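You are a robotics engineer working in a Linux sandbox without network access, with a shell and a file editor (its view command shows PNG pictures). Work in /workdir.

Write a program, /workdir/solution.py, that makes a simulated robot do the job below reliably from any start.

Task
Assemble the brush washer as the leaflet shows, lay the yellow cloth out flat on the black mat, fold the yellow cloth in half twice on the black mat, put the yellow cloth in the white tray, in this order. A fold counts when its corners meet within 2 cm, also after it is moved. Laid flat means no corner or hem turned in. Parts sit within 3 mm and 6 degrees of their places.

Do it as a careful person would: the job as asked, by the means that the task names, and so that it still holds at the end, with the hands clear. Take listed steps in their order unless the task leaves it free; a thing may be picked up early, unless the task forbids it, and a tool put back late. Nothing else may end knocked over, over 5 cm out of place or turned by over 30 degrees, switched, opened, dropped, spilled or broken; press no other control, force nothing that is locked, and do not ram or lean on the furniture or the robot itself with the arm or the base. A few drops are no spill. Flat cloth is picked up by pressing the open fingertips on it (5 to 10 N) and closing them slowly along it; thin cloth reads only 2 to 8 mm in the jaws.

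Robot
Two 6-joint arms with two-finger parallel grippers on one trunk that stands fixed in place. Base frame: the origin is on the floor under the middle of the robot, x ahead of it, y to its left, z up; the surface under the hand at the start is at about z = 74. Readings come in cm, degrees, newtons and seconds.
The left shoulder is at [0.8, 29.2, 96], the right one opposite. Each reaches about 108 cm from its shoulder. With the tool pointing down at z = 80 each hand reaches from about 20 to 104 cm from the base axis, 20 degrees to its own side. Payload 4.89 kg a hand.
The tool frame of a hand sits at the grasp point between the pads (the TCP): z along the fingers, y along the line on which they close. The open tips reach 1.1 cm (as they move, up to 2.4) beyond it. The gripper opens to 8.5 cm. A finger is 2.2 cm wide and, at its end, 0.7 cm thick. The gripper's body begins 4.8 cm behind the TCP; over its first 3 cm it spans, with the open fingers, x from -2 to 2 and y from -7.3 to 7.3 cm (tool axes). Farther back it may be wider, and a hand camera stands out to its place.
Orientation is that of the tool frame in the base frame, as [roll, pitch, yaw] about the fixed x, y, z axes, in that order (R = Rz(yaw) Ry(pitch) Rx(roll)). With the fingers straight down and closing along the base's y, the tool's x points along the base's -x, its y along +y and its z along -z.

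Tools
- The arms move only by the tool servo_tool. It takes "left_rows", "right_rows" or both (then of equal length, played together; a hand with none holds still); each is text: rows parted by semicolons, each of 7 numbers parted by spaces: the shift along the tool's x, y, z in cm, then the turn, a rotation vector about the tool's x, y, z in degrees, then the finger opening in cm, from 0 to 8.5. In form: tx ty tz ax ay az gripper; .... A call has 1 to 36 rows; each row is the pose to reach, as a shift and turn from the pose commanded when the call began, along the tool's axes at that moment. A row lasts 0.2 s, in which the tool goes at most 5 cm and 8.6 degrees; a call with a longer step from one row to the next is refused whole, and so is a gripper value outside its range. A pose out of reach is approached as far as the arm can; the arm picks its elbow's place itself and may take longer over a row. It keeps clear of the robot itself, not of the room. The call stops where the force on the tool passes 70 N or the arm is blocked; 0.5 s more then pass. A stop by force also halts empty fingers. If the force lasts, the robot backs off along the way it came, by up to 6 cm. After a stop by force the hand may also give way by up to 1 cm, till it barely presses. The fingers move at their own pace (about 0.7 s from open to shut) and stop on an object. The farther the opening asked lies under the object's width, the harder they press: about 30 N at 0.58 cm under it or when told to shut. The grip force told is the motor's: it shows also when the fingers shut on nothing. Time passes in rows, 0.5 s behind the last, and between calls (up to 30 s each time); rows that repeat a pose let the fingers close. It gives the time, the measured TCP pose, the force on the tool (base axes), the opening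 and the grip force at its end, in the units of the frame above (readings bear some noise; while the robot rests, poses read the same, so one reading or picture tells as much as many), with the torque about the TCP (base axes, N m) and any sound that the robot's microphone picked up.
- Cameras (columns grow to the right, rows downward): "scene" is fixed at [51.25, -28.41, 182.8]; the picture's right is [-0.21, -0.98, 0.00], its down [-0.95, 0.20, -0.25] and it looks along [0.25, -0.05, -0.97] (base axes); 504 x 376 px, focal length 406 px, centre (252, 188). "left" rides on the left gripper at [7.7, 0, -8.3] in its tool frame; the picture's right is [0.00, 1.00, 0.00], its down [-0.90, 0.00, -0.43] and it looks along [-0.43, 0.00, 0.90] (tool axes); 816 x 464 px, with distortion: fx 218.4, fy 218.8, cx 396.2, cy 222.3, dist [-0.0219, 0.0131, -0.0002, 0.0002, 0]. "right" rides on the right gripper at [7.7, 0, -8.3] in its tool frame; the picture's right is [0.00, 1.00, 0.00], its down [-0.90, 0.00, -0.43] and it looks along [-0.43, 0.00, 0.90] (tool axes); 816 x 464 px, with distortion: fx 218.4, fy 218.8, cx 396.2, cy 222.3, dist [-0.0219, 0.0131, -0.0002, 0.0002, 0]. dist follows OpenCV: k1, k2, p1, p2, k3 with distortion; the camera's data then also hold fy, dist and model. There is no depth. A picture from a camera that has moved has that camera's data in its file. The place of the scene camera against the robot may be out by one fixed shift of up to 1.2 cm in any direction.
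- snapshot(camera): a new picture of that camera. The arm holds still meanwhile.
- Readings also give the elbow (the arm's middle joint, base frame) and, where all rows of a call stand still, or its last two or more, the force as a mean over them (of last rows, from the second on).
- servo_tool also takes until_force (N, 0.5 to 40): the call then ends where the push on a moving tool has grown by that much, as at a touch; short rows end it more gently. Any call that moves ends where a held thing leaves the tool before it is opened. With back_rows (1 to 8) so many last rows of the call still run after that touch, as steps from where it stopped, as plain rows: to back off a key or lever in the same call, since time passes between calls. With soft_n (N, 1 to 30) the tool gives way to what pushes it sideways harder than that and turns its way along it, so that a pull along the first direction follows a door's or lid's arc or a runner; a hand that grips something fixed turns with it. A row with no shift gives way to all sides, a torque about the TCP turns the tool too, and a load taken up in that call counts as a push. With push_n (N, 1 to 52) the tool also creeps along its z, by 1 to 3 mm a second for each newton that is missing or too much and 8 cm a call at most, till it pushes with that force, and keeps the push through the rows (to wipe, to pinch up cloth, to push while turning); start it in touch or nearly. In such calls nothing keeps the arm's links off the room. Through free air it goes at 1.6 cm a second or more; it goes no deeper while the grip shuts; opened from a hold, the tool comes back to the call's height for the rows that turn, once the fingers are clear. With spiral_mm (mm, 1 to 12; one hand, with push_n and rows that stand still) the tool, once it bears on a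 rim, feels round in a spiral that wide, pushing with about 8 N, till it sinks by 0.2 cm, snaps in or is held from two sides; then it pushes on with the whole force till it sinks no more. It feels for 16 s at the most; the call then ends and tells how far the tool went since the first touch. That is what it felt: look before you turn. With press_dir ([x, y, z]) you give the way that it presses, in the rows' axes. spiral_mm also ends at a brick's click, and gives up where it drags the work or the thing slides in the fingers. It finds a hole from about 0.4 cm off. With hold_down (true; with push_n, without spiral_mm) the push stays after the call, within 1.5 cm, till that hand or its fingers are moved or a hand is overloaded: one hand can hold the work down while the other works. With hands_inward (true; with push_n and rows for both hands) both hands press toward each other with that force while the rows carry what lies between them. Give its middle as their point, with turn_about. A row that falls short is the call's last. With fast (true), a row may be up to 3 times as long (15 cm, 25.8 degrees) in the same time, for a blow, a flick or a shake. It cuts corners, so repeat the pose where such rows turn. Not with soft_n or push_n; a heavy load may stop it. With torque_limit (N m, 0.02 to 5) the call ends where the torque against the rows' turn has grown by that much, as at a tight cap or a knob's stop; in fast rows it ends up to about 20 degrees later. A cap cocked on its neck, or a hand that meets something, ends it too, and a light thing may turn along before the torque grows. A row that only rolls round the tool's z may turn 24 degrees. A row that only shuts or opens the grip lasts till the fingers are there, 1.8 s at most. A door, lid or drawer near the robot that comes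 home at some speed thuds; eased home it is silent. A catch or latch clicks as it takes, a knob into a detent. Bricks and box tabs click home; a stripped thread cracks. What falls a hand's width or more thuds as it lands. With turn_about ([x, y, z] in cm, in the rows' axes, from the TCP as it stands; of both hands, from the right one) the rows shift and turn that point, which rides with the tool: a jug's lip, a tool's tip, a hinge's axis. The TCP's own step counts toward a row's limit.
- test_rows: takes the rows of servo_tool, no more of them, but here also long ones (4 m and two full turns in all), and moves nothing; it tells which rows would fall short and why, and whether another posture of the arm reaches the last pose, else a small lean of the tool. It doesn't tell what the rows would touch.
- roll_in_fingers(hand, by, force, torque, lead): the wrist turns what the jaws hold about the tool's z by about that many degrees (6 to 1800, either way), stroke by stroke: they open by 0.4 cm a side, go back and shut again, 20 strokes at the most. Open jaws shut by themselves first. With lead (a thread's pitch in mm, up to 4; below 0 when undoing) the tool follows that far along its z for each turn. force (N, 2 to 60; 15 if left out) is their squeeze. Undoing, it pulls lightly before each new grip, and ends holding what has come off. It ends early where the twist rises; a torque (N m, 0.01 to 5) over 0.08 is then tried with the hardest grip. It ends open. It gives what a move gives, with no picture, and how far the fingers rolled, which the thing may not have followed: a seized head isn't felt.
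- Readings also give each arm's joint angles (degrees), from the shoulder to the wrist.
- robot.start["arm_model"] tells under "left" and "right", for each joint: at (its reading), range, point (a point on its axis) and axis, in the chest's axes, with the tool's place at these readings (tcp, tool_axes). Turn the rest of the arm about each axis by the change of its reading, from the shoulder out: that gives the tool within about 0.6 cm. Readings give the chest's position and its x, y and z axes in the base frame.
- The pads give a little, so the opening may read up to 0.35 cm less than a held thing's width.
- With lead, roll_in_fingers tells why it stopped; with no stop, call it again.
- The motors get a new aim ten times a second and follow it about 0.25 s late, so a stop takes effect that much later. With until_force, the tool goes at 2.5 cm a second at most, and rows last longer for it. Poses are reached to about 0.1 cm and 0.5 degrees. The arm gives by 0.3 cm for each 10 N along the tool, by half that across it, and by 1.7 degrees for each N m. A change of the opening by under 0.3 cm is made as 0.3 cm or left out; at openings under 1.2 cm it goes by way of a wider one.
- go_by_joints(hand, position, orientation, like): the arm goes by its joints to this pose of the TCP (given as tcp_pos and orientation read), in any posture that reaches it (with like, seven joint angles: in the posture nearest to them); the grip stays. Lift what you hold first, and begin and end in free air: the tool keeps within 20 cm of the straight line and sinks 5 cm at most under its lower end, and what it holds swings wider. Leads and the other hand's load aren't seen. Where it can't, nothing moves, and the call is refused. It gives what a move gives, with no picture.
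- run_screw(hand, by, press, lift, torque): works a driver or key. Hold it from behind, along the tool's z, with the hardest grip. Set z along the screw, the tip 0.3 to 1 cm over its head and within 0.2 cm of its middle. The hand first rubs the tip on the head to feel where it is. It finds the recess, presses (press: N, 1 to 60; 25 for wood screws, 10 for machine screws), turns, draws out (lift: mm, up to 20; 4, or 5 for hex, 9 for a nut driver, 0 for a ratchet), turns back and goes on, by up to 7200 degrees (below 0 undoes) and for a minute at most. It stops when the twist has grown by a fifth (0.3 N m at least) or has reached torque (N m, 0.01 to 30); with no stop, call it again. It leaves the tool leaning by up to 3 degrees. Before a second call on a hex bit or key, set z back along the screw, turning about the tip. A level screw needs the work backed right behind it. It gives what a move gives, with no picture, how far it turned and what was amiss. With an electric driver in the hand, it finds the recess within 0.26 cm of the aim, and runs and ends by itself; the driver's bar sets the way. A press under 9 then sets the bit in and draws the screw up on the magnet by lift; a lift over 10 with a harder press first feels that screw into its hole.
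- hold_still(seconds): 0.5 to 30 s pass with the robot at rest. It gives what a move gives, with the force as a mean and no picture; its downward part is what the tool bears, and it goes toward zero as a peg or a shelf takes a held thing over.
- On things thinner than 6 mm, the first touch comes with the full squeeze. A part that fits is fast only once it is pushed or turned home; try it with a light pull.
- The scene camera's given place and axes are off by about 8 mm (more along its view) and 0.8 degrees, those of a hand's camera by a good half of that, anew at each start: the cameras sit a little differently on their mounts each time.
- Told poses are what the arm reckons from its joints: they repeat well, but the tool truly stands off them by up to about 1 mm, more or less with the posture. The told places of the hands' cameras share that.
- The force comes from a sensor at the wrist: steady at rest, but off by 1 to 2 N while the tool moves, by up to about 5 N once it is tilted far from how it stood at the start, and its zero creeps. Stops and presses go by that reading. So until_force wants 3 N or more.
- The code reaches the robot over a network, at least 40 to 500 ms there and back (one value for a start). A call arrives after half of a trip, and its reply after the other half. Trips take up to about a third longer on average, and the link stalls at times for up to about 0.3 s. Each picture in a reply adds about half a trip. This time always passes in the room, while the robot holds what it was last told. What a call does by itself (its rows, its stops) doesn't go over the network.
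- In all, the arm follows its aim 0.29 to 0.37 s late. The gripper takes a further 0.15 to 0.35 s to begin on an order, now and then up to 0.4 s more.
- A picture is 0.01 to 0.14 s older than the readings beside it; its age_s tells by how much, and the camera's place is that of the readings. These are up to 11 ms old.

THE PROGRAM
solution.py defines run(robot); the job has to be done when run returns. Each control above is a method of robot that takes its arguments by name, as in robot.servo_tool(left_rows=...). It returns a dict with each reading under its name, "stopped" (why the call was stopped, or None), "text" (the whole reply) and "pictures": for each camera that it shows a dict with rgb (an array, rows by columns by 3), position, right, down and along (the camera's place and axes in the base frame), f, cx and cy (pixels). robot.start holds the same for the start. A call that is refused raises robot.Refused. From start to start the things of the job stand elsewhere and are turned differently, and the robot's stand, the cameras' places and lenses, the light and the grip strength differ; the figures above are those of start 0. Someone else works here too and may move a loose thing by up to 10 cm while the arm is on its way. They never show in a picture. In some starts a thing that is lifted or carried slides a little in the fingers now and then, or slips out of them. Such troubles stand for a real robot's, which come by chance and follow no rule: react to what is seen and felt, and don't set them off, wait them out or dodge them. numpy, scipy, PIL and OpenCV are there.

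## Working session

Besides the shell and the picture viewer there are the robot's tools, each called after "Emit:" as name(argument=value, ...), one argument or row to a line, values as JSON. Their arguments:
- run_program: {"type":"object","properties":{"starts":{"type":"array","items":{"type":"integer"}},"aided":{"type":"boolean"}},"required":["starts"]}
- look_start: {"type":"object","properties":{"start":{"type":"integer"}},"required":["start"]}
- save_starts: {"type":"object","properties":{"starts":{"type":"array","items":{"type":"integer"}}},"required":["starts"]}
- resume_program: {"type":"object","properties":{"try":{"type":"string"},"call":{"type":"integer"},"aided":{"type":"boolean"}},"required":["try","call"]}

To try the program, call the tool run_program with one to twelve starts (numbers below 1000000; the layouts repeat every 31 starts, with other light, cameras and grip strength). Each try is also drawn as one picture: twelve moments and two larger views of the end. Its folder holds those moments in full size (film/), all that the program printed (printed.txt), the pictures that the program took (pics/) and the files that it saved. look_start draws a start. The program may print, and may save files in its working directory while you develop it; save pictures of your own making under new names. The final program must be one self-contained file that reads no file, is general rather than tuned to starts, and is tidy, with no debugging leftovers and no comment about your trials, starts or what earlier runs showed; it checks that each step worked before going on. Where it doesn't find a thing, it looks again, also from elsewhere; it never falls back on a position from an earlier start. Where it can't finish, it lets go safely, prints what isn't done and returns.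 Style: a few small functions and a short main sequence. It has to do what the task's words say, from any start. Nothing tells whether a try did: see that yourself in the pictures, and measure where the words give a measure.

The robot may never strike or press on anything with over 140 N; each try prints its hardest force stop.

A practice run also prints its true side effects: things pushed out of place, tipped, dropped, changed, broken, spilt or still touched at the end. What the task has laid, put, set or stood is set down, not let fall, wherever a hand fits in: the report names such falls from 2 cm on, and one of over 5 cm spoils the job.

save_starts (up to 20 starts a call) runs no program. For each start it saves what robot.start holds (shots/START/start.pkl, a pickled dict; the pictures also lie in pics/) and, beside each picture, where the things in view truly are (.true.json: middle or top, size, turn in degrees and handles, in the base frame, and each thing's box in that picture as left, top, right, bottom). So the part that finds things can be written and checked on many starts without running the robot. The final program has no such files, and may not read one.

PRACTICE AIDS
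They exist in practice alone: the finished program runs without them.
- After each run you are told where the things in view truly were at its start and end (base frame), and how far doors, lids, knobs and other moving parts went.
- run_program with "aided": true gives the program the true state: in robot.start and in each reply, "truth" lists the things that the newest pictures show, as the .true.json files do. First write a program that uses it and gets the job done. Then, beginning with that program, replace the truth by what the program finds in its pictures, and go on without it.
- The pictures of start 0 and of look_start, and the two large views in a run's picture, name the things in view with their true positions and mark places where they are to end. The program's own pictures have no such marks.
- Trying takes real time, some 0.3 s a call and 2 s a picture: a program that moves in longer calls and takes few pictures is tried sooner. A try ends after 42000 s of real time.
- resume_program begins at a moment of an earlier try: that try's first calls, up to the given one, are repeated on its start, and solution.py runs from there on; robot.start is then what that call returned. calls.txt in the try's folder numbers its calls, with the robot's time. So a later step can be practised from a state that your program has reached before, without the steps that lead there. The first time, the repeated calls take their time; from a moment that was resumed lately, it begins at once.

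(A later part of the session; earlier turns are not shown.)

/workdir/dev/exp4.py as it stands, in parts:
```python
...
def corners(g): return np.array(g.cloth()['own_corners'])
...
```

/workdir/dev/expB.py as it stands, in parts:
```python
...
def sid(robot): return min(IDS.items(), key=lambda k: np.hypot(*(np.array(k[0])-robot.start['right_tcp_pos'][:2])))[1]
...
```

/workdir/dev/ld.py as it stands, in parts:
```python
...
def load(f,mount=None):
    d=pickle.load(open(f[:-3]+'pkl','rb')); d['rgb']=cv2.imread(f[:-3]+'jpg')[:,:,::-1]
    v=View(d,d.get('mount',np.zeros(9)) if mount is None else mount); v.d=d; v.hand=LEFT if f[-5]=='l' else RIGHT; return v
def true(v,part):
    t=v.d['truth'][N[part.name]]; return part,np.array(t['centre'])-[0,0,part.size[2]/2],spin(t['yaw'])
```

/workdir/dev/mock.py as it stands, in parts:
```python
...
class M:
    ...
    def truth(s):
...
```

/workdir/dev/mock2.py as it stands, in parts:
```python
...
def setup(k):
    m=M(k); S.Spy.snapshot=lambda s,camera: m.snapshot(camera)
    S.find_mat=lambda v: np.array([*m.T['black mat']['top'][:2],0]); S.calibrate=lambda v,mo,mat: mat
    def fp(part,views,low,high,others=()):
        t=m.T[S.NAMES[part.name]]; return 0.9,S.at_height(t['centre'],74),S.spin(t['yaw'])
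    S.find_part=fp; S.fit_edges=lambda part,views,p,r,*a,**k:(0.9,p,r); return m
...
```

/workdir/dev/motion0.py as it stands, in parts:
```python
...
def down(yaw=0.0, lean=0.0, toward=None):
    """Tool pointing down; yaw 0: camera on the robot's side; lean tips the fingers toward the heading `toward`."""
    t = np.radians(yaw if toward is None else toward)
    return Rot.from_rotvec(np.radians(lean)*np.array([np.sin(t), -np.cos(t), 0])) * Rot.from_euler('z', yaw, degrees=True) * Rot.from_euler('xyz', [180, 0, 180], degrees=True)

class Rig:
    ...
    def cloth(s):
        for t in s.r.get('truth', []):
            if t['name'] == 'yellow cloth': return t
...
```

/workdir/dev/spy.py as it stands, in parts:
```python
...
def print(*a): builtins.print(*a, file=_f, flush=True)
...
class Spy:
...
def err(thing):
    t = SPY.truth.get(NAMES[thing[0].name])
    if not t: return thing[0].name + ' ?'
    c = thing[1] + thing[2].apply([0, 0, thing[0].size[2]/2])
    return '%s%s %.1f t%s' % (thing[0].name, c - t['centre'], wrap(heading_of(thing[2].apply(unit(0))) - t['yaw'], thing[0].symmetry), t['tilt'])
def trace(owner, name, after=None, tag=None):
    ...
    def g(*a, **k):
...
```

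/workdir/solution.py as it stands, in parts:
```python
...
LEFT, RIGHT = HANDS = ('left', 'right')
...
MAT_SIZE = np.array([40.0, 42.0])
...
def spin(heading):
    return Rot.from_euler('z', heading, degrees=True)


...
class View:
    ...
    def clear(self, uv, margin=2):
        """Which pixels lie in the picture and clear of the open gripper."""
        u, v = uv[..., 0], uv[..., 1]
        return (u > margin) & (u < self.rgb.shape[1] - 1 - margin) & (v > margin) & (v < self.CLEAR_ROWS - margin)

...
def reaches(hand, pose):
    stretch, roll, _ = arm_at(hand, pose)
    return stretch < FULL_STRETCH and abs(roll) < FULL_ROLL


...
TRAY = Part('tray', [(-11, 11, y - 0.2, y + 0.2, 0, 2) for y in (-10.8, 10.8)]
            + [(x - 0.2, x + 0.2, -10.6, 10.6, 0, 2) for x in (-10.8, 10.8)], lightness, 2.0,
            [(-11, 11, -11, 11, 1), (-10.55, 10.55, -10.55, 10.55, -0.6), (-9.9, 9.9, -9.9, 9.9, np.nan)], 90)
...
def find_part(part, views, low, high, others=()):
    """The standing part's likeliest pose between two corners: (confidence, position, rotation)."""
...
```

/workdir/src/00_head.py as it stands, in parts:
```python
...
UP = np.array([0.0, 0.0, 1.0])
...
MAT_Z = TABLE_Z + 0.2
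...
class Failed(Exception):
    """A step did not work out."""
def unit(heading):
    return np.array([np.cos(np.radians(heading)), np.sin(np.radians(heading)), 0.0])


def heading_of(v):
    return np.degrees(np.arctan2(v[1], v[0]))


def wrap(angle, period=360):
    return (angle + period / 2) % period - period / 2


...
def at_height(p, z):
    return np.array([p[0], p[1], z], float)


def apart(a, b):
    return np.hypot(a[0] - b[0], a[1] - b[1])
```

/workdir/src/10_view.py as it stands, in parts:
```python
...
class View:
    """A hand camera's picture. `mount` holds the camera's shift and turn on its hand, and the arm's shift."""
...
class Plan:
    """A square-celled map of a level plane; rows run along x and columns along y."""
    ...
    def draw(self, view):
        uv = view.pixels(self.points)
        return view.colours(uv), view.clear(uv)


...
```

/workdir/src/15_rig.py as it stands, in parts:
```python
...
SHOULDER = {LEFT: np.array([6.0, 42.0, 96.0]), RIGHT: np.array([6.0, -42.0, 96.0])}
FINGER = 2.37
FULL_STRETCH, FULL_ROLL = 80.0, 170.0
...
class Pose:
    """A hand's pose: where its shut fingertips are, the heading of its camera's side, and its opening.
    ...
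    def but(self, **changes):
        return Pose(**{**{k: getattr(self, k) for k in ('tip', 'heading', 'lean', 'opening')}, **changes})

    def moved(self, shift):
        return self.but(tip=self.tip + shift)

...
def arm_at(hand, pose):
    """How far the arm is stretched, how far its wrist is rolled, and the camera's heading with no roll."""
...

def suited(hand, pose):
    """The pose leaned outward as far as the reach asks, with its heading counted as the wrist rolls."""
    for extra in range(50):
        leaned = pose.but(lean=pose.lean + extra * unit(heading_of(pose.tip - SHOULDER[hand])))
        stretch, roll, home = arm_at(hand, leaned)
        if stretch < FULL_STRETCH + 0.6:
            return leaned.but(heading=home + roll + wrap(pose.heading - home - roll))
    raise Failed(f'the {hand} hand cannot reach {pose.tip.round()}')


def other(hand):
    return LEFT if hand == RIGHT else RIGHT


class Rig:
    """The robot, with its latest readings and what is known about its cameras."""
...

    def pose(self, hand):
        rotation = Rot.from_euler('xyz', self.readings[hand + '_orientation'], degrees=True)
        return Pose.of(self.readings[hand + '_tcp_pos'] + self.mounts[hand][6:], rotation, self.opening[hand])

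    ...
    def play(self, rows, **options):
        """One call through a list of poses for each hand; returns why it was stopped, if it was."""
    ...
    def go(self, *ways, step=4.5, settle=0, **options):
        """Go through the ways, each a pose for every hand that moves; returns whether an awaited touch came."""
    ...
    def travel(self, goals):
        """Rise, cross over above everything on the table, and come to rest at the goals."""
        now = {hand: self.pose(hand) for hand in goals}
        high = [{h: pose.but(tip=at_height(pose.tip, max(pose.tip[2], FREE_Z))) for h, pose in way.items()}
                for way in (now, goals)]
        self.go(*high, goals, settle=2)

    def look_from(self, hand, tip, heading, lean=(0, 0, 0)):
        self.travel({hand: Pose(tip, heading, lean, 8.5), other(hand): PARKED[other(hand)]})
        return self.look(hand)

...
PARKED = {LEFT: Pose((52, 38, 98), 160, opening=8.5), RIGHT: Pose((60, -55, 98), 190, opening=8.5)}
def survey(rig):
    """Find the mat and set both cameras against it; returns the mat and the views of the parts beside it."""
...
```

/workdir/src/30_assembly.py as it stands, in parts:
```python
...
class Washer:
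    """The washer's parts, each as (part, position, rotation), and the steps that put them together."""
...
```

```bash
cd /workdir; cat dev/ld.py; cp -r src dev/src_011; cat > src/40_cloth_vision.py <<'E'


# ---------------------------------------------------------------- seeing the cloth

CLOTH = 29.3


def silhouette(view, centre, reach, z=MAT_Z + 0.15):
    """The outline of the largest yellow patch near a place, as points on the plane at height z."""
    plan = Plan(centre[:2] - reach, centre[:2] + reach, z, reach / 170)
    rgb, seen = plan.draw(view)
    red, green, blue = np.moveaxis(rgb, -1, 0)
    strength = (green - blue) * (seen & (green > 0.58 * red) & (blue < 0.62 * green))
    yellow = strength > np.maximum(0.45 * cv2.dilate(strength, np.ones((7, 7))), 14)
    patches = cv2.findContours(cv2.morphologyEx(yellow.astype(np.uint8), cv2.MORPH_OPEN, np.ones((2, 2))),
                               cv2.RETR_EXTERNAL, cv2.CHAIN_APPROX_NONE)[0]
    patch = max(patches, key=cv2.contourArea, default=None)
    if patch is None or cv2.contourArea(patch) * plan.cell ** 2 < 2:
        raise Failed('the cloth is not in sight')
    return plan.points[patch[:, 0, 1], patch[:, 0, 0]]


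def extreme(points, heading):
    """The point of an outline that lies farthest toward a heading."""
    ahead = points @ unit(heading)
    tip = points[ahead > ahead.max() - 0.25].mean(0)
    return tip + (ahead.max() - tip @ unit(heading)) * unit(heading)


def straight_edge(points, start, end):
    """The line that fits the middle of the outline between two of its points, as (a, b, c) of ax + by + c = 0."""
    along = unit(heading_of(end - start))
    share = (points - start) @ along / max(apart(start, end), 1)
    middle = points[(abs(share - 0.5) < 0.36) & (abs((points - start) @ np.cross(UP, along)) < 3), :2]
    if len(middle) < 5:
        middle = np.array([start, end + 0.1 * along])[:, :2]
    dx, dy, x, y = cv2.fitLine(middle.astype(np.float32), cv2.DIST_HUBER, 0.1, 0.01, 0.01).ravel()
    return np.array([dy, -dx, dx * y - dy * x])


class Shape:
    """The cloth from above: its `tips`, and the `corners` where its straight edges would meet.

    Both run near left, near right, far right, far left; side k runs from corner k to the next.
    """

    def __init__(self, points):
        flat = points[:, :2].astype(np.float32)
        self.points, self.area = points, cv2.contourArea(flat)
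        self.turn = wrap(cv2.minAreaRect(flat)[2], 90)
        self.outward = self.turn + np.array([135, 225, 315, 45])
        self.tips = np.array([extreme(points, heading) for heading in self.outward])
        edges = np.array([straight_edge(points, self.tips[k], self.tips[(k + 1) % 4]) for k in range(4)])
        self.corners = np.array([at_height(c / (c[2] + 1e-9), points[0, 2]) for c in np.cross(np.roll(edges, 1, 0), edges)])
        self.sides = np.linalg.norm(self.corners - np.roll(self.corners, -1, 0), axis=1)
        self.missing = np.array([(c - t) @ unit(h) for c, t, h in zip(self.corners, self.tips, self.outward)])
E
cat > /tmp/t.py <<'E'
exec(open('/workdir/dev/ld.py').read())
import glob
for f in sorted(glob.glob('runs/011_start*/*look_r.pkl')):
    v=load(f); d=pickle.load(open(f,'rb')); c=d['cloth']
    if c['lies_open']<0.86: continue
    mat=np.array(d['truth']['black mat']['top']) if 'black mat' in d['truth'] else np.array([78.8,-32.7,74.2])
    s=Shape(silhouette(v,mat+(-3,2,0),28)); C=np.array(c['own_corners']); i=np.linalg.norm(C[None]-s.corners[:,None],axis=2).argmin(1)
    print(f[14:-11],'%.2f %.2f'%(c['lies_open'],s.area/CLOTH**2),s.sides.round(1),'miss',s.missing.round(1),'true',np.array([(s.corners[k]-C[i[k]])@unit(s.outward[k]) for k in range(4)]).round(1),'z',(C[i,2]-74.2).round(1))
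E
python3 /tmp/t.py
```

```text
import sys,pickle,glob,time,os,numpy as np
exec(''.join(open(f).read() for f in sorted(glob.glob('/workdir/src/[0-8]*.py'))))
np.set_printoptions(precision=2,suppress=True,linewidth=200)
N={'base':'brush washer base','tank':'rinsing tank','plate':'scrubbing plate','rest':'notched brush rest','tray':'white tray'}
def load(f,mount=None):
    d=pickle.load(open(f[:-3]+'pkl','rb')); d['rgb']=cv2.imread(f[:-3]+'jpg')[:,:,::-1]
    v=View(d,d.get('mount',np.zeros(9)) if mount is None else mount); v.d=d; v.hand=LEFT if f[-5]=='l' else RIGHT; return v
def true(v,part):
    t=v.d['truth'][N[part.name]]; return part,np.array(t['centre'])-[0,0,part.size[2]/2],spin(t['yaw'])
10/028 1.00 1.02 [29.2 29.7 29.5 29.8] miss [-0.   0.3 -0.   0.5] true [-0.1  0.1  0.5  1.3] z [0.1 0.3 1.2 1.6]
13/037 0.98 1.01 [29.2 29.9 29.7 29.3] miss [0.3 1.  1.4 0.4] true [0.6 2.4 2.5 0.6] z [1.  2.3 2.  0.1]
2/031 0.90 0.92 [30.  27.  25.8 30.6] miss [ 0.8  1.  -1.8  1.3] true [ 0.5  0.7 -1.6  2.5] z [0.1 0.2 0.8 1.7]
2/052 0.92 0.94 [30.  30.  26.6 27.9] miss [ 1.5  0.3  0.7 -0.8] true [ 1.2 -0.1  1.2  0.5] z [0.1 0.6 1.2 1.5]
2/057 0.98 1.00 [29.6 29.  28.9 29.8] miss [-0.1  0.7 -0.6  1.7] true [-0.   0.7 -0.5  2. ] z [0.6 1.2 0.1 0.1]
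20/044 0.98 1.00 [29.3 30.  30.  29.6] miss [0.2 0.7 3.7 1. ] true [0.4 1.  3.6 1.2] z [0.8 1.5 0.1 0.1]
20/049 0.99 1.02 [29.6 29.7 29.7 29.8] miss [0.5 2.  0.7 1.4] true [1.  2.3 0.7 1.7] z [1.4 1.8 0.1 0.6]
20/054 1.00 1.02 [29.7 29.7 29.8 29.6] miss [1.6 0.7 1.7 0. ] true [2.4 0.3 1.7 0.8] z [1.8 0.1 0.4 1.2]
20/059 0.99 1.00 [29.5 29.7 29.5 29.4] miss [0.6 1.  0.3 1.7] true [0.4 1.  0.6 2.5] z [-0.1  0.9  1.1  1. ]
20/064 0.97 0.99 [29.4 29.3 29.3 29.7] miss [0.8 1.1 0.3 2.3] true [0.5 0.9 0.6 3.1] z [-0.1  0.9  1.   1.3]
20/069 0.98 0.99 [29.4 29.4 29.4 29.6] miss [0.8 1.1 0.3 1.9] true [0.4 0.9 0.6 2.9] z [-0.1  0.8  1.   1.6]
21/040 0.98 1.00 [29.3 29.3 29.2 30. ] miss [0.3 0.3 0.1 1.3] true [0.1 0.5 0.6 2. ] z [0.1 1.1 1.4 1.2]
24/031 0.87 0.89 [29.8 26.2 25.2 31.3] miss [ 0.9  1.  -0.9  2. ] true [0.9 1.1 1.  3.1] z [0.1 1.  0.9 1.7]
24/037 0.98 1.02 [29.6 30.2 29.7 29.6] miss [0.3 0.9 1.7 0.3] true [0.8 1.7 2.2 0.7] z [1.  1.7 1.4 0.6]
25/033 0.97 1.00 [29.1 29.8 29.  30. ] miss [ 0.2  0.2 -0.1  2.8] true [0.1 0.2 0.4 5.1] z [0.2 0.9 1.2 1.7]
25/038 0.96 1.00 [29.4 29.8 28.9 29.8] miss [ 1.   0.3 -0.2  1.9] true [0.9 0.4 0.3 3.8] z [0.1 0.9 1.2 2.6]
25/043 0.95 1.00 [29.4 29.9 29.  29.6] miss [ 1.2  0.3 -0.1  1.8] true [1.1 0.4 0.3 3.3] z [0.1 1.  1.1 2.3]
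25/048 0.95 1.00 [29.4 29.9 29.1 29.5] miss [ 1.2  0.3 -0.1  1.7] true [1.1 0.4 0.3 3. ] z [0.1 1.  1.1 2.2]
6/027 0.96 0.98 [29.6 28.1 29.1 30.1] miss [0.3 0.5 1.7 2.4] true [0.1 0.6 2.7 4.2] z [0.1 1.1 3.  1.6]
6/033 1.00 1.04 [29.7 30.  29.9 29.8] miss [0.4 0.2 0.2 0.6] true [0.8 0.9 0.8 1.1] z [1.1 2.2 1.5 0.6]
```

```bash
cd /workdir; python3 - <<'E'
s=open('src/15_rig.py').read()
s=s.replace('''def suited(hand, pose):
    """The pose leaned outward as far as the reach asks, with its heading counted as the wrist rolls."""
    for extra in range(50):
        leaned = pose.but(lean=pose.lean + extra * unit(heading_of(pose.tip - SHOULDER[hand])))''','''def suited(hand, pose, toward=None):
    """The pose leaned outward as far as the reach asks, with its heading counted as the wrist rolls."""
    toward = heading_of(pose.tip - SHOULDER[hand]) if toward is None else toward
    for extra in range(50):
        leaned = pose.but(lean=pose.lean + extra * unit(toward))''')
open('src/15_rig.py','w').write(s)
E
cat > src/50_pinch.py <<'E'


# ---------------------------------------------------------------- pinching the cloth

LAYER = 0.22
FINGERTIP = 0.7


def shortfall(opening):
    """How far short of their shut length the fingers end at an opening."""
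    return 0.027 * max(opening - 2.6, 0) * (opening - 0.4)


def sideways(hand, pose):
    """The pose leaned as far as the reach asks, but only so that both fingertips stay level."""
    return suited(hand, pose, pose.heading + 180 * (unit(pose.heading) @ (pose.tip - SHOULDER[hand]) < 0))


def camera_side(hand, place, closing, wish):
    """Of the two headings that close the fingers along a line, the one nearer to the wish that the wrist allows."""
    poses = [suited(hand, Pose(place, closing + turn)) for turn in (90, -90)]
    return min(poses, key=lambda pose: (abs(arm_at(hand, pose)[1]) > 165, abs(pose.heading - wish))).heading


class Grip:
    """Two fingertips set down `outer` and `inner` cm in from a corner or an edge; the inner one stays put.

    An outer finger that starts beside the cloth stands lower, on the mat, and so pushes all layers up.
    """

    def __init__(self, hand, point, inward, wish, outer, inner, layers=1, corner=True, turn=0):
        self.hand, self.point, self.inward, self.closing, self.corner = hand, point, inward, inward + turn, corner
        self.inner, self.opening, self.layers = inner, inner - outer, layers
        self.rise = 0.8 * layers * LAYER * (outer < 0)
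        self.camera = camera_side(hand, point, self.closing, wish)
        self.lean = sideways(hand, Pose(self.middle(0) + 2 * UP, self.camera)).lean

    def middle(self, opening):
        return self.point + unit(self.inward) * (self.inner - opening / 2)

    def pose(self, opening, height=0):
        slope = self.rise / (max(opening, 2) + FINGERTIP)
        z = MAT_Z + self.layers * LAYER - slope * (opening + FINGERTIP) / 2 - shortfall(opening) + height
        return Pose(at_height(self.middle(max(opening, 0.4)), z), self.camera,
                    self.lean + np.degrees(slope) * unit(self.closing), opening)

    def aim(self, view):
        """Correct the grip's point from a close view."""
        points = silhouette(view, self.point, 8, MAT_Z + 0.7 * self.layers * LAYER)
        along, across = (abs((points - self.point) @ unit(self.inward + turn)) for turn in (0, 90))
        points = points[(along < 2.5) & (across < (1.8 if self.corner else 0.3))]
        if not len(points):
            raise Failed('the cloth has moved')
        self.point = extreme(points, self.inward + 180)


class Ridge(Grip):
    """Both fingertips close along an edge onto a point of it, raising a ridge across the cloth."""

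    def __init__(self, hand, point, inward, wish, opening=4):
        super().__init__(hand, point, inward, wish, 0, opening, corner=False, turn=90)

    def middle(self, opening):
        return self.point + 1.5 * unit(self.inward)


def stroke(rig, grips, openings):
    """Press on the cloth and go through the openings; returns why it was stopped, if it was."""
    rows = {}
    for hand, grip in grips.items():
        height = rig.pose(hand).tip[2] - grip.pose(rig.width(hand)).tip[2]
        rows[hand] = [grip.pose(opening, height) for opening in openings]
    return rig.play(rows, push_n=8)


def load_on(rig, grip, unloaded):
    """Which fingertip bears the press: from -1 for the outer one alone to 1 for the inner one alone."""
    force, moment = rig.wrench(grip.hand) - unloaded
    along, across = unit(grip.closing), unit(grip.closing + 90)
    offset = -(100 * moment @ across + FINGER * force @ along) / max(force[2], 3)
    return np.clip(2 * offset / (grip.opening + FINGERTIP), -1, 1)


def press(rig, grips, opening):
    """Set the open fingertips down, and tip the tools till both fingers bear."""
    rig.go({hand: grip.pose(opening, 1.0) for hand, grip in grips.items()}, settle=4)
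    unloaded = {hand: rig.wrench(hand) for hand in grips}
    for change in (0.12, 0.09, 0.06, 0.03):
        stroke(rig, grips, [opening] * 4)
        loads = {grip: load_on(rig, grip, unloaded[hand]) for hand, grip in grips.items()}
        if max(map(abs, loads.values())) < 0.55:
            return
        for grip, load in loads.items():
            grip.rise += change * load


def pinch_once(rig, grips):
    """Press the open fingertips on the cloth, close them slowly along it, and lift a little."""
    opening = max(grip.opening for grip in grips.values())
    rig.travel({hand: grip.pose(opening, 6) for hand, grip in grips.items()})
    for hand, grip in grips.items():
        grip.aim(rig.look(hand))
    press(rig, grips, opening)
    for _ in range(3):
        if not stroke(rig, grips, [*np.arange(min(map(rig.width, grips)) - 0.4, 1.15, -0.4), 0, 0, 0]):
            break
    for _ in range(3):
        if not rig.play({hand: [grip.pose(0, height) for height in (0.7, 1.5)] for hand, grip in grips.items()}):
            break


def pinch(rig, grips, least=0.09):
    for _ in range(3):
        pinch_once(rig, grips)
        grips = {hand: grip for hand, grip in grips.items() if rig.width(hand) < least}
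        if not grips:
            return
        let_go(rig, {hand: grip.closing + 180 for hand, grip in grips.items()}, 4)
    raise Failed('the cloth could not be pinched up')


def pinch_pair(rig, grips):
    """Pinch with both hands: at once if they have room, else the nearer first, which then leans aside."""
    if apart(grips[LEFT].point, grips[RIGHT].point) > 26:
        return pinch(rig, grips)
    first, second = sorted(HANDS, key=lambda hand: grips[hand].point[0])
    rig.travel({second: PARKED[second]})
    pinch(rig, {first: grips[first]})
    rig.go({first: rig.pose(first).but(lean=24 * unit(heading_of(grips[second].point - grips[first].point)))})
    pinch(rig, {second: grips[second]})


def let_go(rig, outward, widest, **push):
    """Move each outer finger outward while the inner one stays, then lift; a push strokes the cloth flat."""
    if push:
        rig.play({hand: [rig.pose(hand)] * 2 for hand in outward}, **push)
    rows = {}
    for hand, heading in outward.items():
        now, width = rig.pose(hand), max(rig.width(hand), 0.3)
        rows[hand] = [now.moved(unit(heading) * (opening - width) / 2 - UP * shortfall(opening)).but(opening=opening)
                      for opening in np.linspace(1.3, widest, int(2 * widest) - 1)]
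    rig.play(rows, **push)
    rig.go({hand: rig.pose(hand).moved(6 * UP) for hand in outward}, step=2)


def iron(rig, point, outward, layers=1):
    """Hold the cloth down with one finger and stroke it flat with the other, out over a point of its outline."""
    place = at_height(point - 6.5 * unit(outward), MAT_Z + layers * LAYER)
    pose = sideways(RIGHT, Pose(place + 1.2 * UP, camera_side(RIGHT, place, outward, 180), opening=1.3))
    rig.travel({RIGHT: pose})
    let_go(rig, {RIGHT: outward}, 8.3, push_n=5)
E
python3 - <<'E'
s=open('/workdir/src/15_rig.py').read()
s=s.replace('''    def pose(self, hand):
        rotation''','''    def wrench(self, hand):
        return np.array([self.readings[hand + '_ft_force'], self.readings[hand + '_moment']])

    def pose(self, hand):
        rotation''')
open('/workdir/src/15_rig.py','w').write(s)
E
git -C /workdir status >/dev/null 2>&1; rm src/50_cloth.py; cat > src/60_cloth.py <<'E'


# ---------------------------------------------------------------- spreading, folding and carrying the cloth

HANG = 31
CORNER_PINCH = (0.8, 4.2)
END_PINCH = (-1, 3.6)


def inward_at(shape, corner):
    """The heading from a point of the outline into the cloth that lies round it."""
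    ring = np.array([unit(heading) for heading in range(0, 360, 4)])
    outline = shape.points[:, :2].astype(np.float32)
    return heading_of(sum(v for v in ring if cv2.pointPolygonTest(outline, (corner + 5 * v)[:2].tolist(), False) > 0))


def pair(left, right, twists):
    """Both hands with their tips at two points; the cameras face outward, turned by the twists."""
    axis = heading_of(right - left)
    return {LEFT: Pose(left, axis + 180 - twists[0]), RIGHT: Pose(right, axis + twists[1])}


class Cloth:
    """The steps with the cloth. It is laid by drawing it up over the table's near edge, which smooths it."""

    def __init__(self, rig, mat):
        self.rig, self.mat = rig, at_height(mat, MAT_Z)
        self.near, self.left = mat[0] - MAT_SIZE[0] / 2, mat[1] + MAT_SIZE[1] / 2

    def look(self, centre=None, z=MAT_Z + 0.15):
        centre = self.mat + (-3, 2, 0) if centre is None else centre
        self.rig.travel({LEFT: Pose(self.mat + (-20, 44, 24), 110, opening=4),
                         RIGHT: Pose(centre + (7, 0, 25), 180, (-8, 0, 0), 8.5)})
        return Shape(silhouette(self.rig.look(RIGHT), centre, 28, z))

    def check_held(self, hands=HANDS):
        if min(map(self.rig.width, hands)) < 0.09:
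            raise Failed('the cloth slipped out of the fingers')

    def span(self):
        return apart(self.rig.pose(LEFT).tip, self.rig.pose(RIGHT).tip)

    def abreast(self, x, y, z, span, twists):
        left = np.array([self.near + x, y, MAT_Z + z])
        return {hand: sideways(hand, pose) for hand, pose in pair(left, left - (0, span, 0), twists).items()}

    def hang(self, y, span):
        """Lift the held edge and swing it round till the cloth hangs from hands that are side by side."""
        left, right = self.rig.pose(LEFT), self.rig.pose(RIGHT)
        axis = heading_of(right.tip - left.tip)
        twists = np.array([wrap(axis + 180 - left.heading), wrap(right.heading - axis)])
        square, ways = 180 * np.round(twists / 180), []
        for share in np.linspace(0, 1, 5):
            tip = at_height(left.tip + (np.array([self.near + 7, y, 0]) - left.tip) * share, MAT_Z + HANG - 14 * (1 - share))
            ways.append(pair(tip, tip + span * unit(axis + wrap(-90 - axis) * share), twists + (square - twists) * share))
        self.rig.go(*ways, step=3)
        self.check_held()
        return square

    def spread(self, grips):
        """Hang the cloth from two grips, pull its top edge taut and lay it on the mat."""
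        rig, inset = self.rig, 0.7 * grips[LEFT].inner
        y, end = self.left - 2.5 - inset, CLOTH + 1.8 - inset
        pinch_pair(rig, grips)
        square = self.hang(y, np.clip(self.span(), 15, CLOTH - 2 * inset - 2))
        rig.go({RIGHT: rig.pose(RIGHT).moved((0, self.span() - 31, 0))}, step=0.4, until_force=3)
        span = self.span() - 0.5
        ways = [(-9, HANG, 0), (-9, 8, 0), (11.5, 4, -30), (end - 3, 2.5, -45), (end, 0.7, -45)]
        rig.go(*(self.abreast(x, y, z, span, square + twist) for x, z, twist in ways), step=2.5)
        let_go(rig, {LEFT: 45, RIGHT: -45}, grips[LEFT].inner + 0.8, push_n=5)

    def fetch(self, corner, inward):
        """With the right hand, draw a corner that the left hand cannot pinch upright nearer to it."""
        pinch(self.rig, {RIGHT: Grip(RIGHT, corner, inward, 230, 3, 6.5)})
        goal = self.rig.pose(RIGHT).but(tip=(self.near + 8, self.left - 9, MAT_Z + 0.7))
        self.rig.go({RIGHT: goal.moved(2 * UP)}, {RIGHT: goal}, step=2.5)
        let_go(self.rig, {RIGHT: inward + 180}, 7.3, push_n=5)

    def open_out(self, shape):
        """Spread the cloth from two neighbouring corners of its outline."""
        if shape.area < 0.5 * CLOTH ** 2:
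            left, right = extreme(shape.points, 125), extreme(shape.points, 235)
        else:
            left, right = shape.tips[[0, 3]]
        if np.linalg.norm(suited(LEFT, Pose(left + 4 * unit(inward_at(shape, left)), 90)).lean) > 1:
            return self.fetch(left, inward_at(shape, left))
        axis = heading_of(right - left)
        self.spread({LEFT: Grip(LEFT, left, inward_at(shape, left), axis + 180, *CORNER_PINCH),
                     RIGHT: Grip(RIGHT, right, inward_at(shape, right), axis + 360, *CORNER_PINCH)})

    def flatten(self):
        """Spread the cloth, edge after edge, till its outline is the whole square; returns that outline."""
        for _ in range(5):
            try:
                shape = self.look()
                if shape.area > 0.95 * CLOTH ** 2 and shape.sides.min() > CLOTH - 0.8:
                    if shape.missing.max() > 0.7:
                        for k in np.flatnonzero(shape.missing > 0.7):
                            iron(self.rig, shape.corners[k], shape.outward[k])
                        shape = self.look()
                    if shape.missing.max() < 1.2:
                        return shape
                self.open_out(shape)
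            except Failed as problem:
                print('Trying again:', problem)
                self.put_down()
        raise Failed('the cloth is not laid out flat')

    def put_down(self):
        """Lower whatever the hands still hold onto the mat and let go."""
        rig = self.rig
        holding = {hand: rig.pose(hand) for hand in HANDS if rig.opening[hand] == 0}
        if any(pose.tip[2] > MAT_Z + 4 or pose.tip[0] < self.near for pose in holding.values()):
            for x, z in ((-9, 12), (22, 2)):
                rig.go({hand: Pose((self.near + x, pose.tip[1], MAT_Z + z), 90 if hand == LEFT else 270, pose.lean)
                        for hand, pose in holding.items()}, step=2.5)
        if holding:
            let_go(rig, {hand: rig.pose(hand).heading + (-90 if hand == LEFT else 90) for hand in holding}, 4)

    def first_fold(self, shape):
        """Lift the cloth by the middles of its side edges, so that it hangs doubled, and lay it down like that."""
        rig, (left, right) = self.rig, (shape.corners[[0, 1]] + shape.corners[[3, 2]]) / 2
        axis = heading_of(right - left)
        pinch(rig, {LEFT: Ridge(LEFT, left, axis, 90), RIGHT: Ridge(RIGHT, right, axis + 180, 270)})
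        span = self.span() - 0.2
        rig.go({hand: rig.pose(hand).moved(13 * UP) for hand in HANDS}, step=2)
        ways = [(-7, 17), (-7, 6), (8, 4), (14, 1.8), (15, 0.9)]
        rig.go(*(self.abreast(x, self.left - 5, z, span, (0, 0)) for x, z in ways), step=2.2)
        self.check_held()
        let_go(rig, {LEFT: 0, RIGHT: 0}, 3.5)
        return self.look()

    def second_fold(self, shape):
        """Hang the strip by its right end, lay its lower half, and bring the held end back onto the other."""
        rig, (near, far) = self.rig, shape.corners[1:3]
        grip = Grip(RIGHT, (near + far) / 2, heading_of(far - near) + 90, 180, *END_PINCH, layers=2, corner=False)
        pinch(rig, {RIGHT: grip})
        inset, start = grip.inner, rig.pose(RIGHT).tip
        half = CLOTH / 2 - inset
        ways = [(7, HANG), (-11, HANG), (-11, 9), (10, 6), (CLOTH - inset - 2.5, 6), (1.4 * half + inset, 0.8 * half),
                (0.9 * half + inset, 0.85 * half), (0.55 * half + inset, 0.68 * half + 0.6),
                (0.3 * half + inset, 0.46 * half + 0.6)]
        rig.go({RIGHT: rig.pose(RIGHT).moved(8 * unit(grip.inward) + 16 * UP)},
               *({RIGHT: Pose((self.near + 2.3 + x, start[1] + 4, MAT_Z + z), 90)} for x, z in ways), step=2.2, settle=2)
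        self.check_held([RIGHT])
        corner, turn = self.hem()
        goal = Pose(corner + 0.97 * inset * unit(turn) + apart(near, far) / 2 * unit(turn - 90), turn + 90)
        rig.go({RIGHT: goal.moved((0.7, 0, 2.4))}, {RIGHT: goal.moved(UP)}, step=1)
        self.smooth(goal.tip - inset * unit(turn), turn + 180, inset)
        return self.look(goal.tip + (4, 0, 0), MAT_Z + 0.5)

    def smooth(self, point, outward, inset):
        let_go(self.rig, {RIGHT: outward}, inset + 0.8, push_n=5)
        iron(self.rig, point, outward, 4)

    def hem(self):
        """The near left corner of the half that is laid already, and the heading along which that half lies."""
        place = at_height((self.near + 3, self.rig.pose(RIGHT).tip[1] + 3), 0)
        points = silhouette(self.rig.look(RIGHT), place, 9, MAT_Z + 2 * LAYER)
        corner = extreme(points, 135)
        edge = straight_edge(points, corner, corner - (0, 9, 0))
        return corner, np.clip(wrap(heading_of(edge), 180), -8, 8)

    def find_tray(self):
        middle = self.mat + (0, -36, 0)
        views = [self.rig.look_from(RIGHT, middle + offset, heading)
                 for offset, heading in (((6, 3, 24), 180), ((-3, 3, 24), 100), ((-8, 3, 24), 20))]
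        confidence, position, rotation = find_part(TRAY, views, middle[:2] - (16, 10), middle[:2] + (16, 12))
        if confidence < 0.4:
            raise Failed('the white tray was not found')
        return position, wrap(heading_of(rotation.apply(unit(0))), 90)

    def to_tray(self, shape):
        """Lift the folded cloth by the middle of its last fold and draw it over the tray's near rim."""
        rig, (tray, turn) = self.rig, self.find_tray()
        grip = Grip(RIGHT, shape.corners[2:].mean(0), shape.turn + 180, 90, -1, 4, layers=4, corner=False)
        pinch(rig, {RIGHT: grip}, 0.33)
        size = shape.sides[[1, 3]].mean()
        tail, end = size - grip.inner, size / 2 - grip.inner
        ways = [(end - tail - 6, tail + 5), (end - tail - 4, tail - 2), (end - 6, 5), (end - 1, 2), (end, 0.8)]
        ways = [{RIGHT: Pose(tray + s * unit(turn) + (z + 0.4) * UP, turn + 90, 16 * unit(turn - 90))} for s, z in ways]
        rig.go({RIGHT: rig.pose(RIGHT).moved(5 * unit(grip.inward) + (tail + 1) * UP)}, ways[0], step=3, settle=1)
        rig.go(*ways[1:], step=1.5)
        let_go(rig, {RIGHT: turn}, 4.5)
        return self.look(tray + (-3, 5, 0), MAT_Z + 0.7)

    def pat(self, shape):
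        """Press the stack of corners down."""
        rig, place = self.rig, shape.corners[0] - 2 * unit(shape.outward[0])
        rig.travel({RIGHT: Pose(place + 2.5 * UP, shape.outward[0] - 90, 12 * unit(-90))})
        rig.play({RIGHT: [rig.pose(RIGHT)] * 4}, push_n=8)
        return self.look(shape.corners.mean(0) + (-3, 5, 0), MAT_Z + 0.7)
E
cat > dev/trC.py <<'E'
def CC(): return np.array(SPY.truth['yellow cloth']['own_corners'])
def near_c(rig, h, r=6.5):
    p = rig.pose(h); t = p.rotation.inv().apply(CC() - p.tip); return ' '.join('c%d%s' % (i, (t[i]*[1, 1, -1]).round(1)) for i in np.argsort(np.linalg.norm(t, axis=1)) if np.linalg.norm(t[i]) < r)
def snap(rig, hands, tag):
    old, SPY.tag = SPY.tag, tag
    for h in hands: rig.look(h)
    SPY.tag = old
LOADS = {}
_load_on = load_on
def load_on(rig, grip, unloaded):
    r = _load_on(rig, grip, unloaded); LOADS.setdefault(grip.hand, []).append('%.2f:%.1f' % (grip.rise, r)); grip.z = rig.pose(grip.hand).tip[2] - MAT_Z + shortfall(grip.opening); grip.f = (rig.wrench(grip.hand) - unloaded)[0, 2]
    return r if LEVEL[0] or grip.layers > 1 or grip.opening > grip.inner else 0.0
def _pinched(r, rig, grips):
    snap(rig, grips, 'up'); s = ' | '.join('%s w%.2f %s (%s z%.2f f%.0f l%.0f)' % (h[0], rig.width(h), near_c(rig, h, 6.5 if g.corner else 10), ' '.join(LOADS[h]), g.z, g.f, np.linalg.norm(g.lean)) for h, g in grips.items()); LOADS.clear(); return s
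trace(None, 'pinch_once', _pinched, 'pinch')
trace(Cloth, 'fetch', lambda *a: '')
trace(Cloth, 'hem', lambda r, c: '%s %.1f' % ((r[0] - CC()[np.linalg.norm(CC() - r[0], axis=1).argmin()]).round(1), r[1]), 'hem')
def cstate():
    t = SPY.truth['yellow cloth']; C = CC(); D = np.linalg.norm(C[:, None] - C, axis=2); s = 'z %s' % (C[:, 2]-74.2).round(1)
    if D.max() < 15: s += ' SPREAD %.1f xy %.1f %s' % (D.max(), np.linalg.norm((C[:, None] - C)[..., :2], axis=2).max(), (C - C.mean(0))[:, :2].round(1).tolist())
    elif t['lies_open'] < 0.62 and np.sort(D, 1)[:, 1].max() < 7: s += ' PAIRS ' + ' '.join('%d-%d%s %.1f' % (i, j, (C[i] - C[j]).round(1), D[i, j]) for i in np.argsort(-C[:, 1]) for j in range(4) if i != j and D[i, j] < 7 and (C[i, 2], i) > (C[j, 2], j))
    return s
def _look(r, c, *a):
    t = SPY.truth['yellow cloth']; C = CC(); s = 'open %.2f area %.2f' % (t['lies_open'], r.area/CLOTH**2)
    if r.area > 0.85*CLOTH**2:
        i = np.linalg.norm(C[None]-r.corners[:, None], axis=2).argmin(1)
        return s + ' sides %s miss %s true %s z %s %s' % (r.sides.round(1), r.missing.round(1), np.array([(r.corners[k]-C[i[k]])@unit(r.outward[k]) for k in range(4)]).round(1), (C[i, 2]-74.2).round(1), i)
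    st = cstate(); return s + (' sides %s ' % r.sides.round(1) if 'P' in st else ' ') + st
trace(Cloth, 'look', _look)
trace(Cloth, 'find_tray', lambda r, c: err((TRAY, r[0], spin(r[1]))))
trace(None, 'iron', None, 'iron')
_let_go = let_go
def let_go(rig, outward, widest, **k):
    empty = all(rig.width(h) < 0.09 for h in outward)
    if not empty and widest < 8: snap(rig, outward, 'laid')
    C0 = CC(); t0 = {h: rig.pose(h).tip for h in outward}; _let_go(rig, outward, widest, **k)
    if empty: return
    snap(rig, outward, 'rel' if widest < 8 else 'ironed'); C = CC()
    f = lambda C, h, a: ' '.join('%.1f,%.1f,%.1f' % ((C[i]-t0[h])@unit(a), (C[i]-t0[h])@unit(a+90), C[i][2]-MAT_Z) for i in np.argsort(np.linalg.norm(C0-t0[h], axis=1)) if np.linalg.norm(C0[i]-t0[h]) < 8)
    print('   rel' if widest < 8 else '   iron', cstate() if np.ptp(C, axis=0).max() < 12 else ' | '.join(f(C0, h, a) + ' => ' + f(C, h, a) for h, a in outward.items()))
E
head -2 dev/expB.py > dev/ids.txt; cat dev/ids.txt > dev/expC.py; cat >> dev/expC.py <<'E'
STARTS = [2, 3, 4, 6, 10, 13, 14, 20, 21, 24, 25, 30]; LEVEL = [True]
def run(robot):
    global SPY, CORNER_PINCH, END_PINCH; SPY = Spy(robot); rig = Rig(SPY); k = STARTS.index(sid(robot))
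    CORNER_PINCH = [(-1, 3.2), (0.8, 4.2), (2, 5.5)][k % 3]; LEVEL[0] = k % 2 == 0; END_PINCH = (-1, 3.2 if k < 6 else 4.2); print('VARIANT', CORNER_PINCH, LEVEL, END_PINCH)
    try:
        mat, views = survey(rig); cloth = Cloth(rig, mat)
        try: shape = cloth.flatten()
        except Failed as e: print('GAVE UP', e); shape = cloth.look()
        if shape.area > 0.9*CLOTH**2: shape = cloth.first_fold(shape); shape = cloth.second_fold(shape); shape = cloth.to_tray(shape); cloth.pat(shape)
    except Failed as e: print('GAVE UP', e)
    except Exception: print('CRASH', traceback.format_exc()[-400:])
E
cat src/[0-6]*.py dev/spy.py dev/trC.py dev/expC.py > solution.py; cat dev/mock2.py | cut -c1-260
```

```text
# kinematic stand-in with the parts' truth as vision: catches typos, reach and roll limits
import sys,os,pickle,json,glob,numpy as np
from scipy.spatial.transform import Rotation as Rot
sys.path.insert(0,'/workdir'); os.makedirs('/tmp/mock',exist_ok=True); os.chdir('/tmp/mock')
import solution as S
class Refused(Exception): pass
class M:
    Refused=Refused
    def __init__(s,k):
        st=s.start=pickle.load(open('/workdir/shots/%s/start.pkl'%k,'rb')); s.T={}
        for f in glob.glob('/workdir/shots/%s/pics/*.true.json'%k):
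            for t in json.load(open(f))['things']: s.T.setdefault(t['name'],t)
        s.T['white tray']['centre']=s.T['white tray'].get('top') or s.T['white tray']['centre']
        s.p={h:np.array(st[h+'_tcp_pos']) for h in('left','right')}; s.R={h:Rot.from_euler('xyz',st[h+'_orientation'],degrees=True) for h in s.p}; s.w={h:8.5 for h in s.p}; s.t=0; s.roll={}; s.held=0.3
    def rep(s):
        r=dict(time_s=s.t,stopped=None,text='',truth=list(s.T.values()))
        for h in s.p: r.update({h+'_tcp_pos':s.p[h].tolist(),h+'_orientation':s.R[h].as_euler('xyz',degrees=True).tolist(),h+'_grip_width':max(s.w[h],s.held),h+'_ft_force':[0,0,0],h+'_moment':[0,0,0]})
        return r
    def servo_tool(s,**kw):
        for h in s.p:
            if h+'_rows' not in kw: continue
            A=np.array([[float(x) for x in r.split()] for r in kw[h+'_rows'].split(';')]); assert len(A)<=36
            p0,R0=s.p[h],s.R[h]; bad=set()
            for a in A:
                p=p0+R0.apply(a[:3]); R=R0*Rot.from_rotvec(a[3:6],degrees=True); k=3 if kw.get('fast') else 1
                assert np.linalg.norm(p-s.p[h])<=5.001*k and (s.R[h].inv()*R).magnitude()<=np.radians(8.6*k) and 0<=a[6]<=8.5,(h,a)
                e,ro,_=S.arm_at(h,S.Pose.of(p,R,0))
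                if e>81.3: bad.add('stretch')
                if abs(ro)>173 or abs(ro-s.roll.get(h,ro))>90: bad.add('roll')
                s.p[h],s.R[h],s.w[h],s.roll[h]=p,R,a[6],ro
            if bad: S.print('!!',h,bad,s.p[h].round(1),'t',round(s.t))
        s.t+=0.2*len(A)+0.8; return s.rep()
    def snapshot(s,camera): return dict(pictures={camera:s.start['pictures'][camera]})
def setup(k):
    m=M(k); S.Spy.snapshot=lambda s,camera: m.snapshot(camera)
    S.find_mat=lambda v: np.array([*m.T['black mat']['top'][:2],0]); S.calibrate=lambda v,mo,mat: mat
    def fp(part,views,low,high,others=()):
        t=m.T[S.NAMES[part.name]]; return 0.9,S.at_height(t['centre'],74),S.spin(t['yaw'])
    S.find_part=fp; S.fit_edges=lambda part,views,p,r,*a,**k:(0.9,p,r); return m
if __name__=='__main__':
    pick=S.Washer.pick
    for k in sys.argv[1:]:
        m=setup(k)
        def pk(w,part,hand,grasp,width): m.held=width; return pick(w,part,hand,grasp,width)
        S.Washer.pick=pk; S.Washer.insert=lambda *a:0; S.print('== start',k); S.run(m); S.print('time',round(m.t))
```

```bash
cd /workdir; cat > dev/mock3.py <<'E'
exec(open('/workdir/dev/mock2.py').read().split("if __name__")[0])
import cv2
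sil0=S.silhouette
def real(f,centre):
    d=pickle.load(open(f,'rb')); d['rgb']=cv2.imread(f[:-3]+'jpg')[:,:,::-1]; return sil0(S.View(d,d['mount']),centre,28)
for k in sys.argv[1:]:
    m=setup(k); mat=np.array(m.T['black mat']['top']); st={'n':0}
    if hasattr(S,'Washer'): S.Washer.assemble=lambda w:0
    def rect(x0,x1,y0,y1):
        c=np.array([[x0,y0,0],[x1,y0,0],[x1,y1,0],[x0,y1,0]],float)+mat; return np.vstack([np.linspace(c[i],c[(i+1)%4],300) for i in range(4)])
    F=sorted(glob.glob('/workdir/runs/011_start%s/*look_r.pkl'%k))
    sq=rect(-18.5,10.8,-10.3,19); cut=sq[(sq-mat)@S.unit(45)<19.6]
    seq=[real(f,mat+(-3,2,0)) for f in F[:2]]+[rect(-18,8,-7,18),cut,sq,rect(-17.5,-3,-11.8,17.5),rect(-18,-3.5,-15,-0.5),rect(-7,7,-43,-29)]
    def sil(view,centre,reach,z=0):
        if reach==28: st['n']+=1; st['P']=seq[min(st['n']-1,len(seq)-1)]
        if reach==9: return rect(-18,-3,-15,-0.5)
        return st['P']
    S.silhouette=sil; m.held=0.4; S.print('== start',k); S.run(m); S.print('time',round(m.t))
E
python3 dev/mock3.py 2 3 4 6 10 13 14 20 21 24 25 30; grep -v "trace error\|^#\|^   rel\|^   iron\|^ \|Error\|^$\|VARIANT" /tmp/mock/log.txt | cut -c1-200 | head -60; grep -c . /tmp/mock/log.txt; grep "FAILED\|CRASH" -A3 /tmp/mock/log.txt | head -30
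```

```text
== start 2
time 323
== start 3
time 324
== start 4
time 311
== start 6
time 345
== start 10
time 239
== start 13
Trying again: the left hand cannot reach [ 69. -27.  76.]
time 292
== start 14
!! left {'stretch'} [ 75.4 -21.5  77.5] t 215
time 324
== start 20
time 310
== start 21
time 311
== start 24
time 309
== start 25
time 290
== start 30
!! left {'stretch'} [ 75.3 -21.5  77.5] t 181
time 290
380
```

```bash
cd /workdir; python3 - <<'E'
s=open('src/60_cloth.py').read()
s=s.replace("if np.linalg.norm(suited(LEFT, Pose(left + 4 * unit(inward_at(shape, left)), 90)).lean) > 1:","if not reaches(LEFT, Pose(left + CORNER_PINCH[1] * unit(inward_at(shape, left)) + 2 * UP, 90)):")
open('src/60_cloth.py','w').write(s)
E
cat src/[0-6]*.py dev/spy.py dev/trC.py dev/expC.py > solution.py; python3 dev/mock3.py 14 13; grep -B3 -A3 '!!' /tmp/mock/log.txt | cut -c1-200; grep -c Trying /tmp/mock/log.txt
```

```text
   iron  => 
#65 t195 look open 0.29 area 1.00 sides [29.3 29.3 29.3 29.3] miss [-0. -0. -0. -0.] true [14.6 13.2  6.7 13.2] z [0.2 0.1 0.1 0.2] [3 2 1 3]
#70 t207 pinch_once l w0.40 c3[-3.4  0.9 -1.8] (0.00:-0.0 z1.22 f0 l5) | r w0.40 c2[-6.2  3.7 -1.6] (0.00:-0.0 z1.22 f0 l0)
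!! left {'stretch'} [ 75.4 -21.5  77.5] t 215
   rel 2.1,-2.0,0.2 => 2.1,-2.0,0.2 | -2.6,7.5,0.1 => -2.6,7.5,0.1
#75 t223 look open 0.29 area 0.49 z [0.1 0.1 0.1 0.2]
#80 t234 pinch_once r w0.40 c2[-2.6  4.9 -2.5] (0.35:-0.0 z1.26 f0 l0)
0
```

```bash
cd /workdir; sed -i "s/if e>81.3: bad.add('stretch')/if e>81.3: bad.add('stretch%.1f@%s'%(e,p.round()))/" dev/mock2.py; python3 dev/mock3.py 14; grep '!!' /tmp/mock/log.txt | cut -c1-300; python3 -c "
import json,glob
for f in glob.glob('shots/14/pics/*.true.json'):
    print([t['top'] for t in json.load(open(f))['things'] if t['name']=='black mat'])"
```

```text
!! left {'stretch81.5@[ 75. -21.  77.]', 'stretch81.3@[ 75. -21.  78.]'} [ 75.4 -21.5  77.5] t 215
[[78.8, -37.7, 74.2]]
[[78.8, -37.7, 74.2]]
[[78.8, -37.7, 74.2]]
```

```bash
cd /workdir; python3 - <<'E'
s=open('src/15_rig.py').read()
s=s.replace("def suited(hand, pose, toward=None):","def suited(hand, pose, toward=None, spare=0):").replace("if stretch < FULL_STRETCH + 0.6:","if stretch + spare < FULL_STRETCH + 0.6:")
open('src/15_rig.py','w').write(s)
s=open('src/50_pinch.py').read()
s=s.replace("def sideways(hand, pose):","def sideways(hand, pose, spare=0):").replace("(pose.tip - SHOULDER[hand]) < 0))","(pose.tip - SHOULDER[hand]) < 0), spare)")
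s=s.replace("camera_side(RIGHT, place, outward, 180), opening=1.3))","camera_side(RIGHT, place, outward, 180), opening=1.3), 3)")
open('src/50_pinch.py','w').write(s)
s=open('src/60_cloth.py').read()
s=s.replace("{hand: sideways(hand, pose) for","{hand: sideways(hand, pose, 1.2) for")
open('src/60_cloth.py','w').write(s)
E
cat src/[0-6]*.py dev/spy.py dev/trC.py dev/expC.py > solution.py; python3 dev/mock3.py 2 3 4 6 10 13 14 20 21 24 25 30; grep '!!\|Trying\|FAILED\|CRASH\|GAVE\|trace error' /tmp/mock/log.txt | cut -c1-300
```

```text
trace error find_tray yaw'], thing[0].symmetry), t['tilt'])
trace error find_tray yaw'], thing[0].symmetry), t['tilt'])
trace error find_tray yaw'], thing[0].symmetry), t['tilt'])
trace error find_tray yaw'], thing[0].symmetry), t['tilt'])
trace error find_tray yaw'], thing[0].symmetry), t['tilt'])
trace error find_tray yaw'], thing[0].symmetry), t['tilt'])
trace error find_tray yaw'], thing[0].symmetry), t['tilt'])
trace error find_tray yaw'], thing[0].symmetry), t['tilt'])
trace error find_tray yaw'], thing[0].symmetry), t['tilt'])
trace error find_tray yaw'], thing[0].symmetry), t['tilt'])
trace error find_tray yaw'], thing[0].symmetry), t['tilt'])
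trace error find_tray yaw'], thing[0].symmetry), t['tilt'])
```

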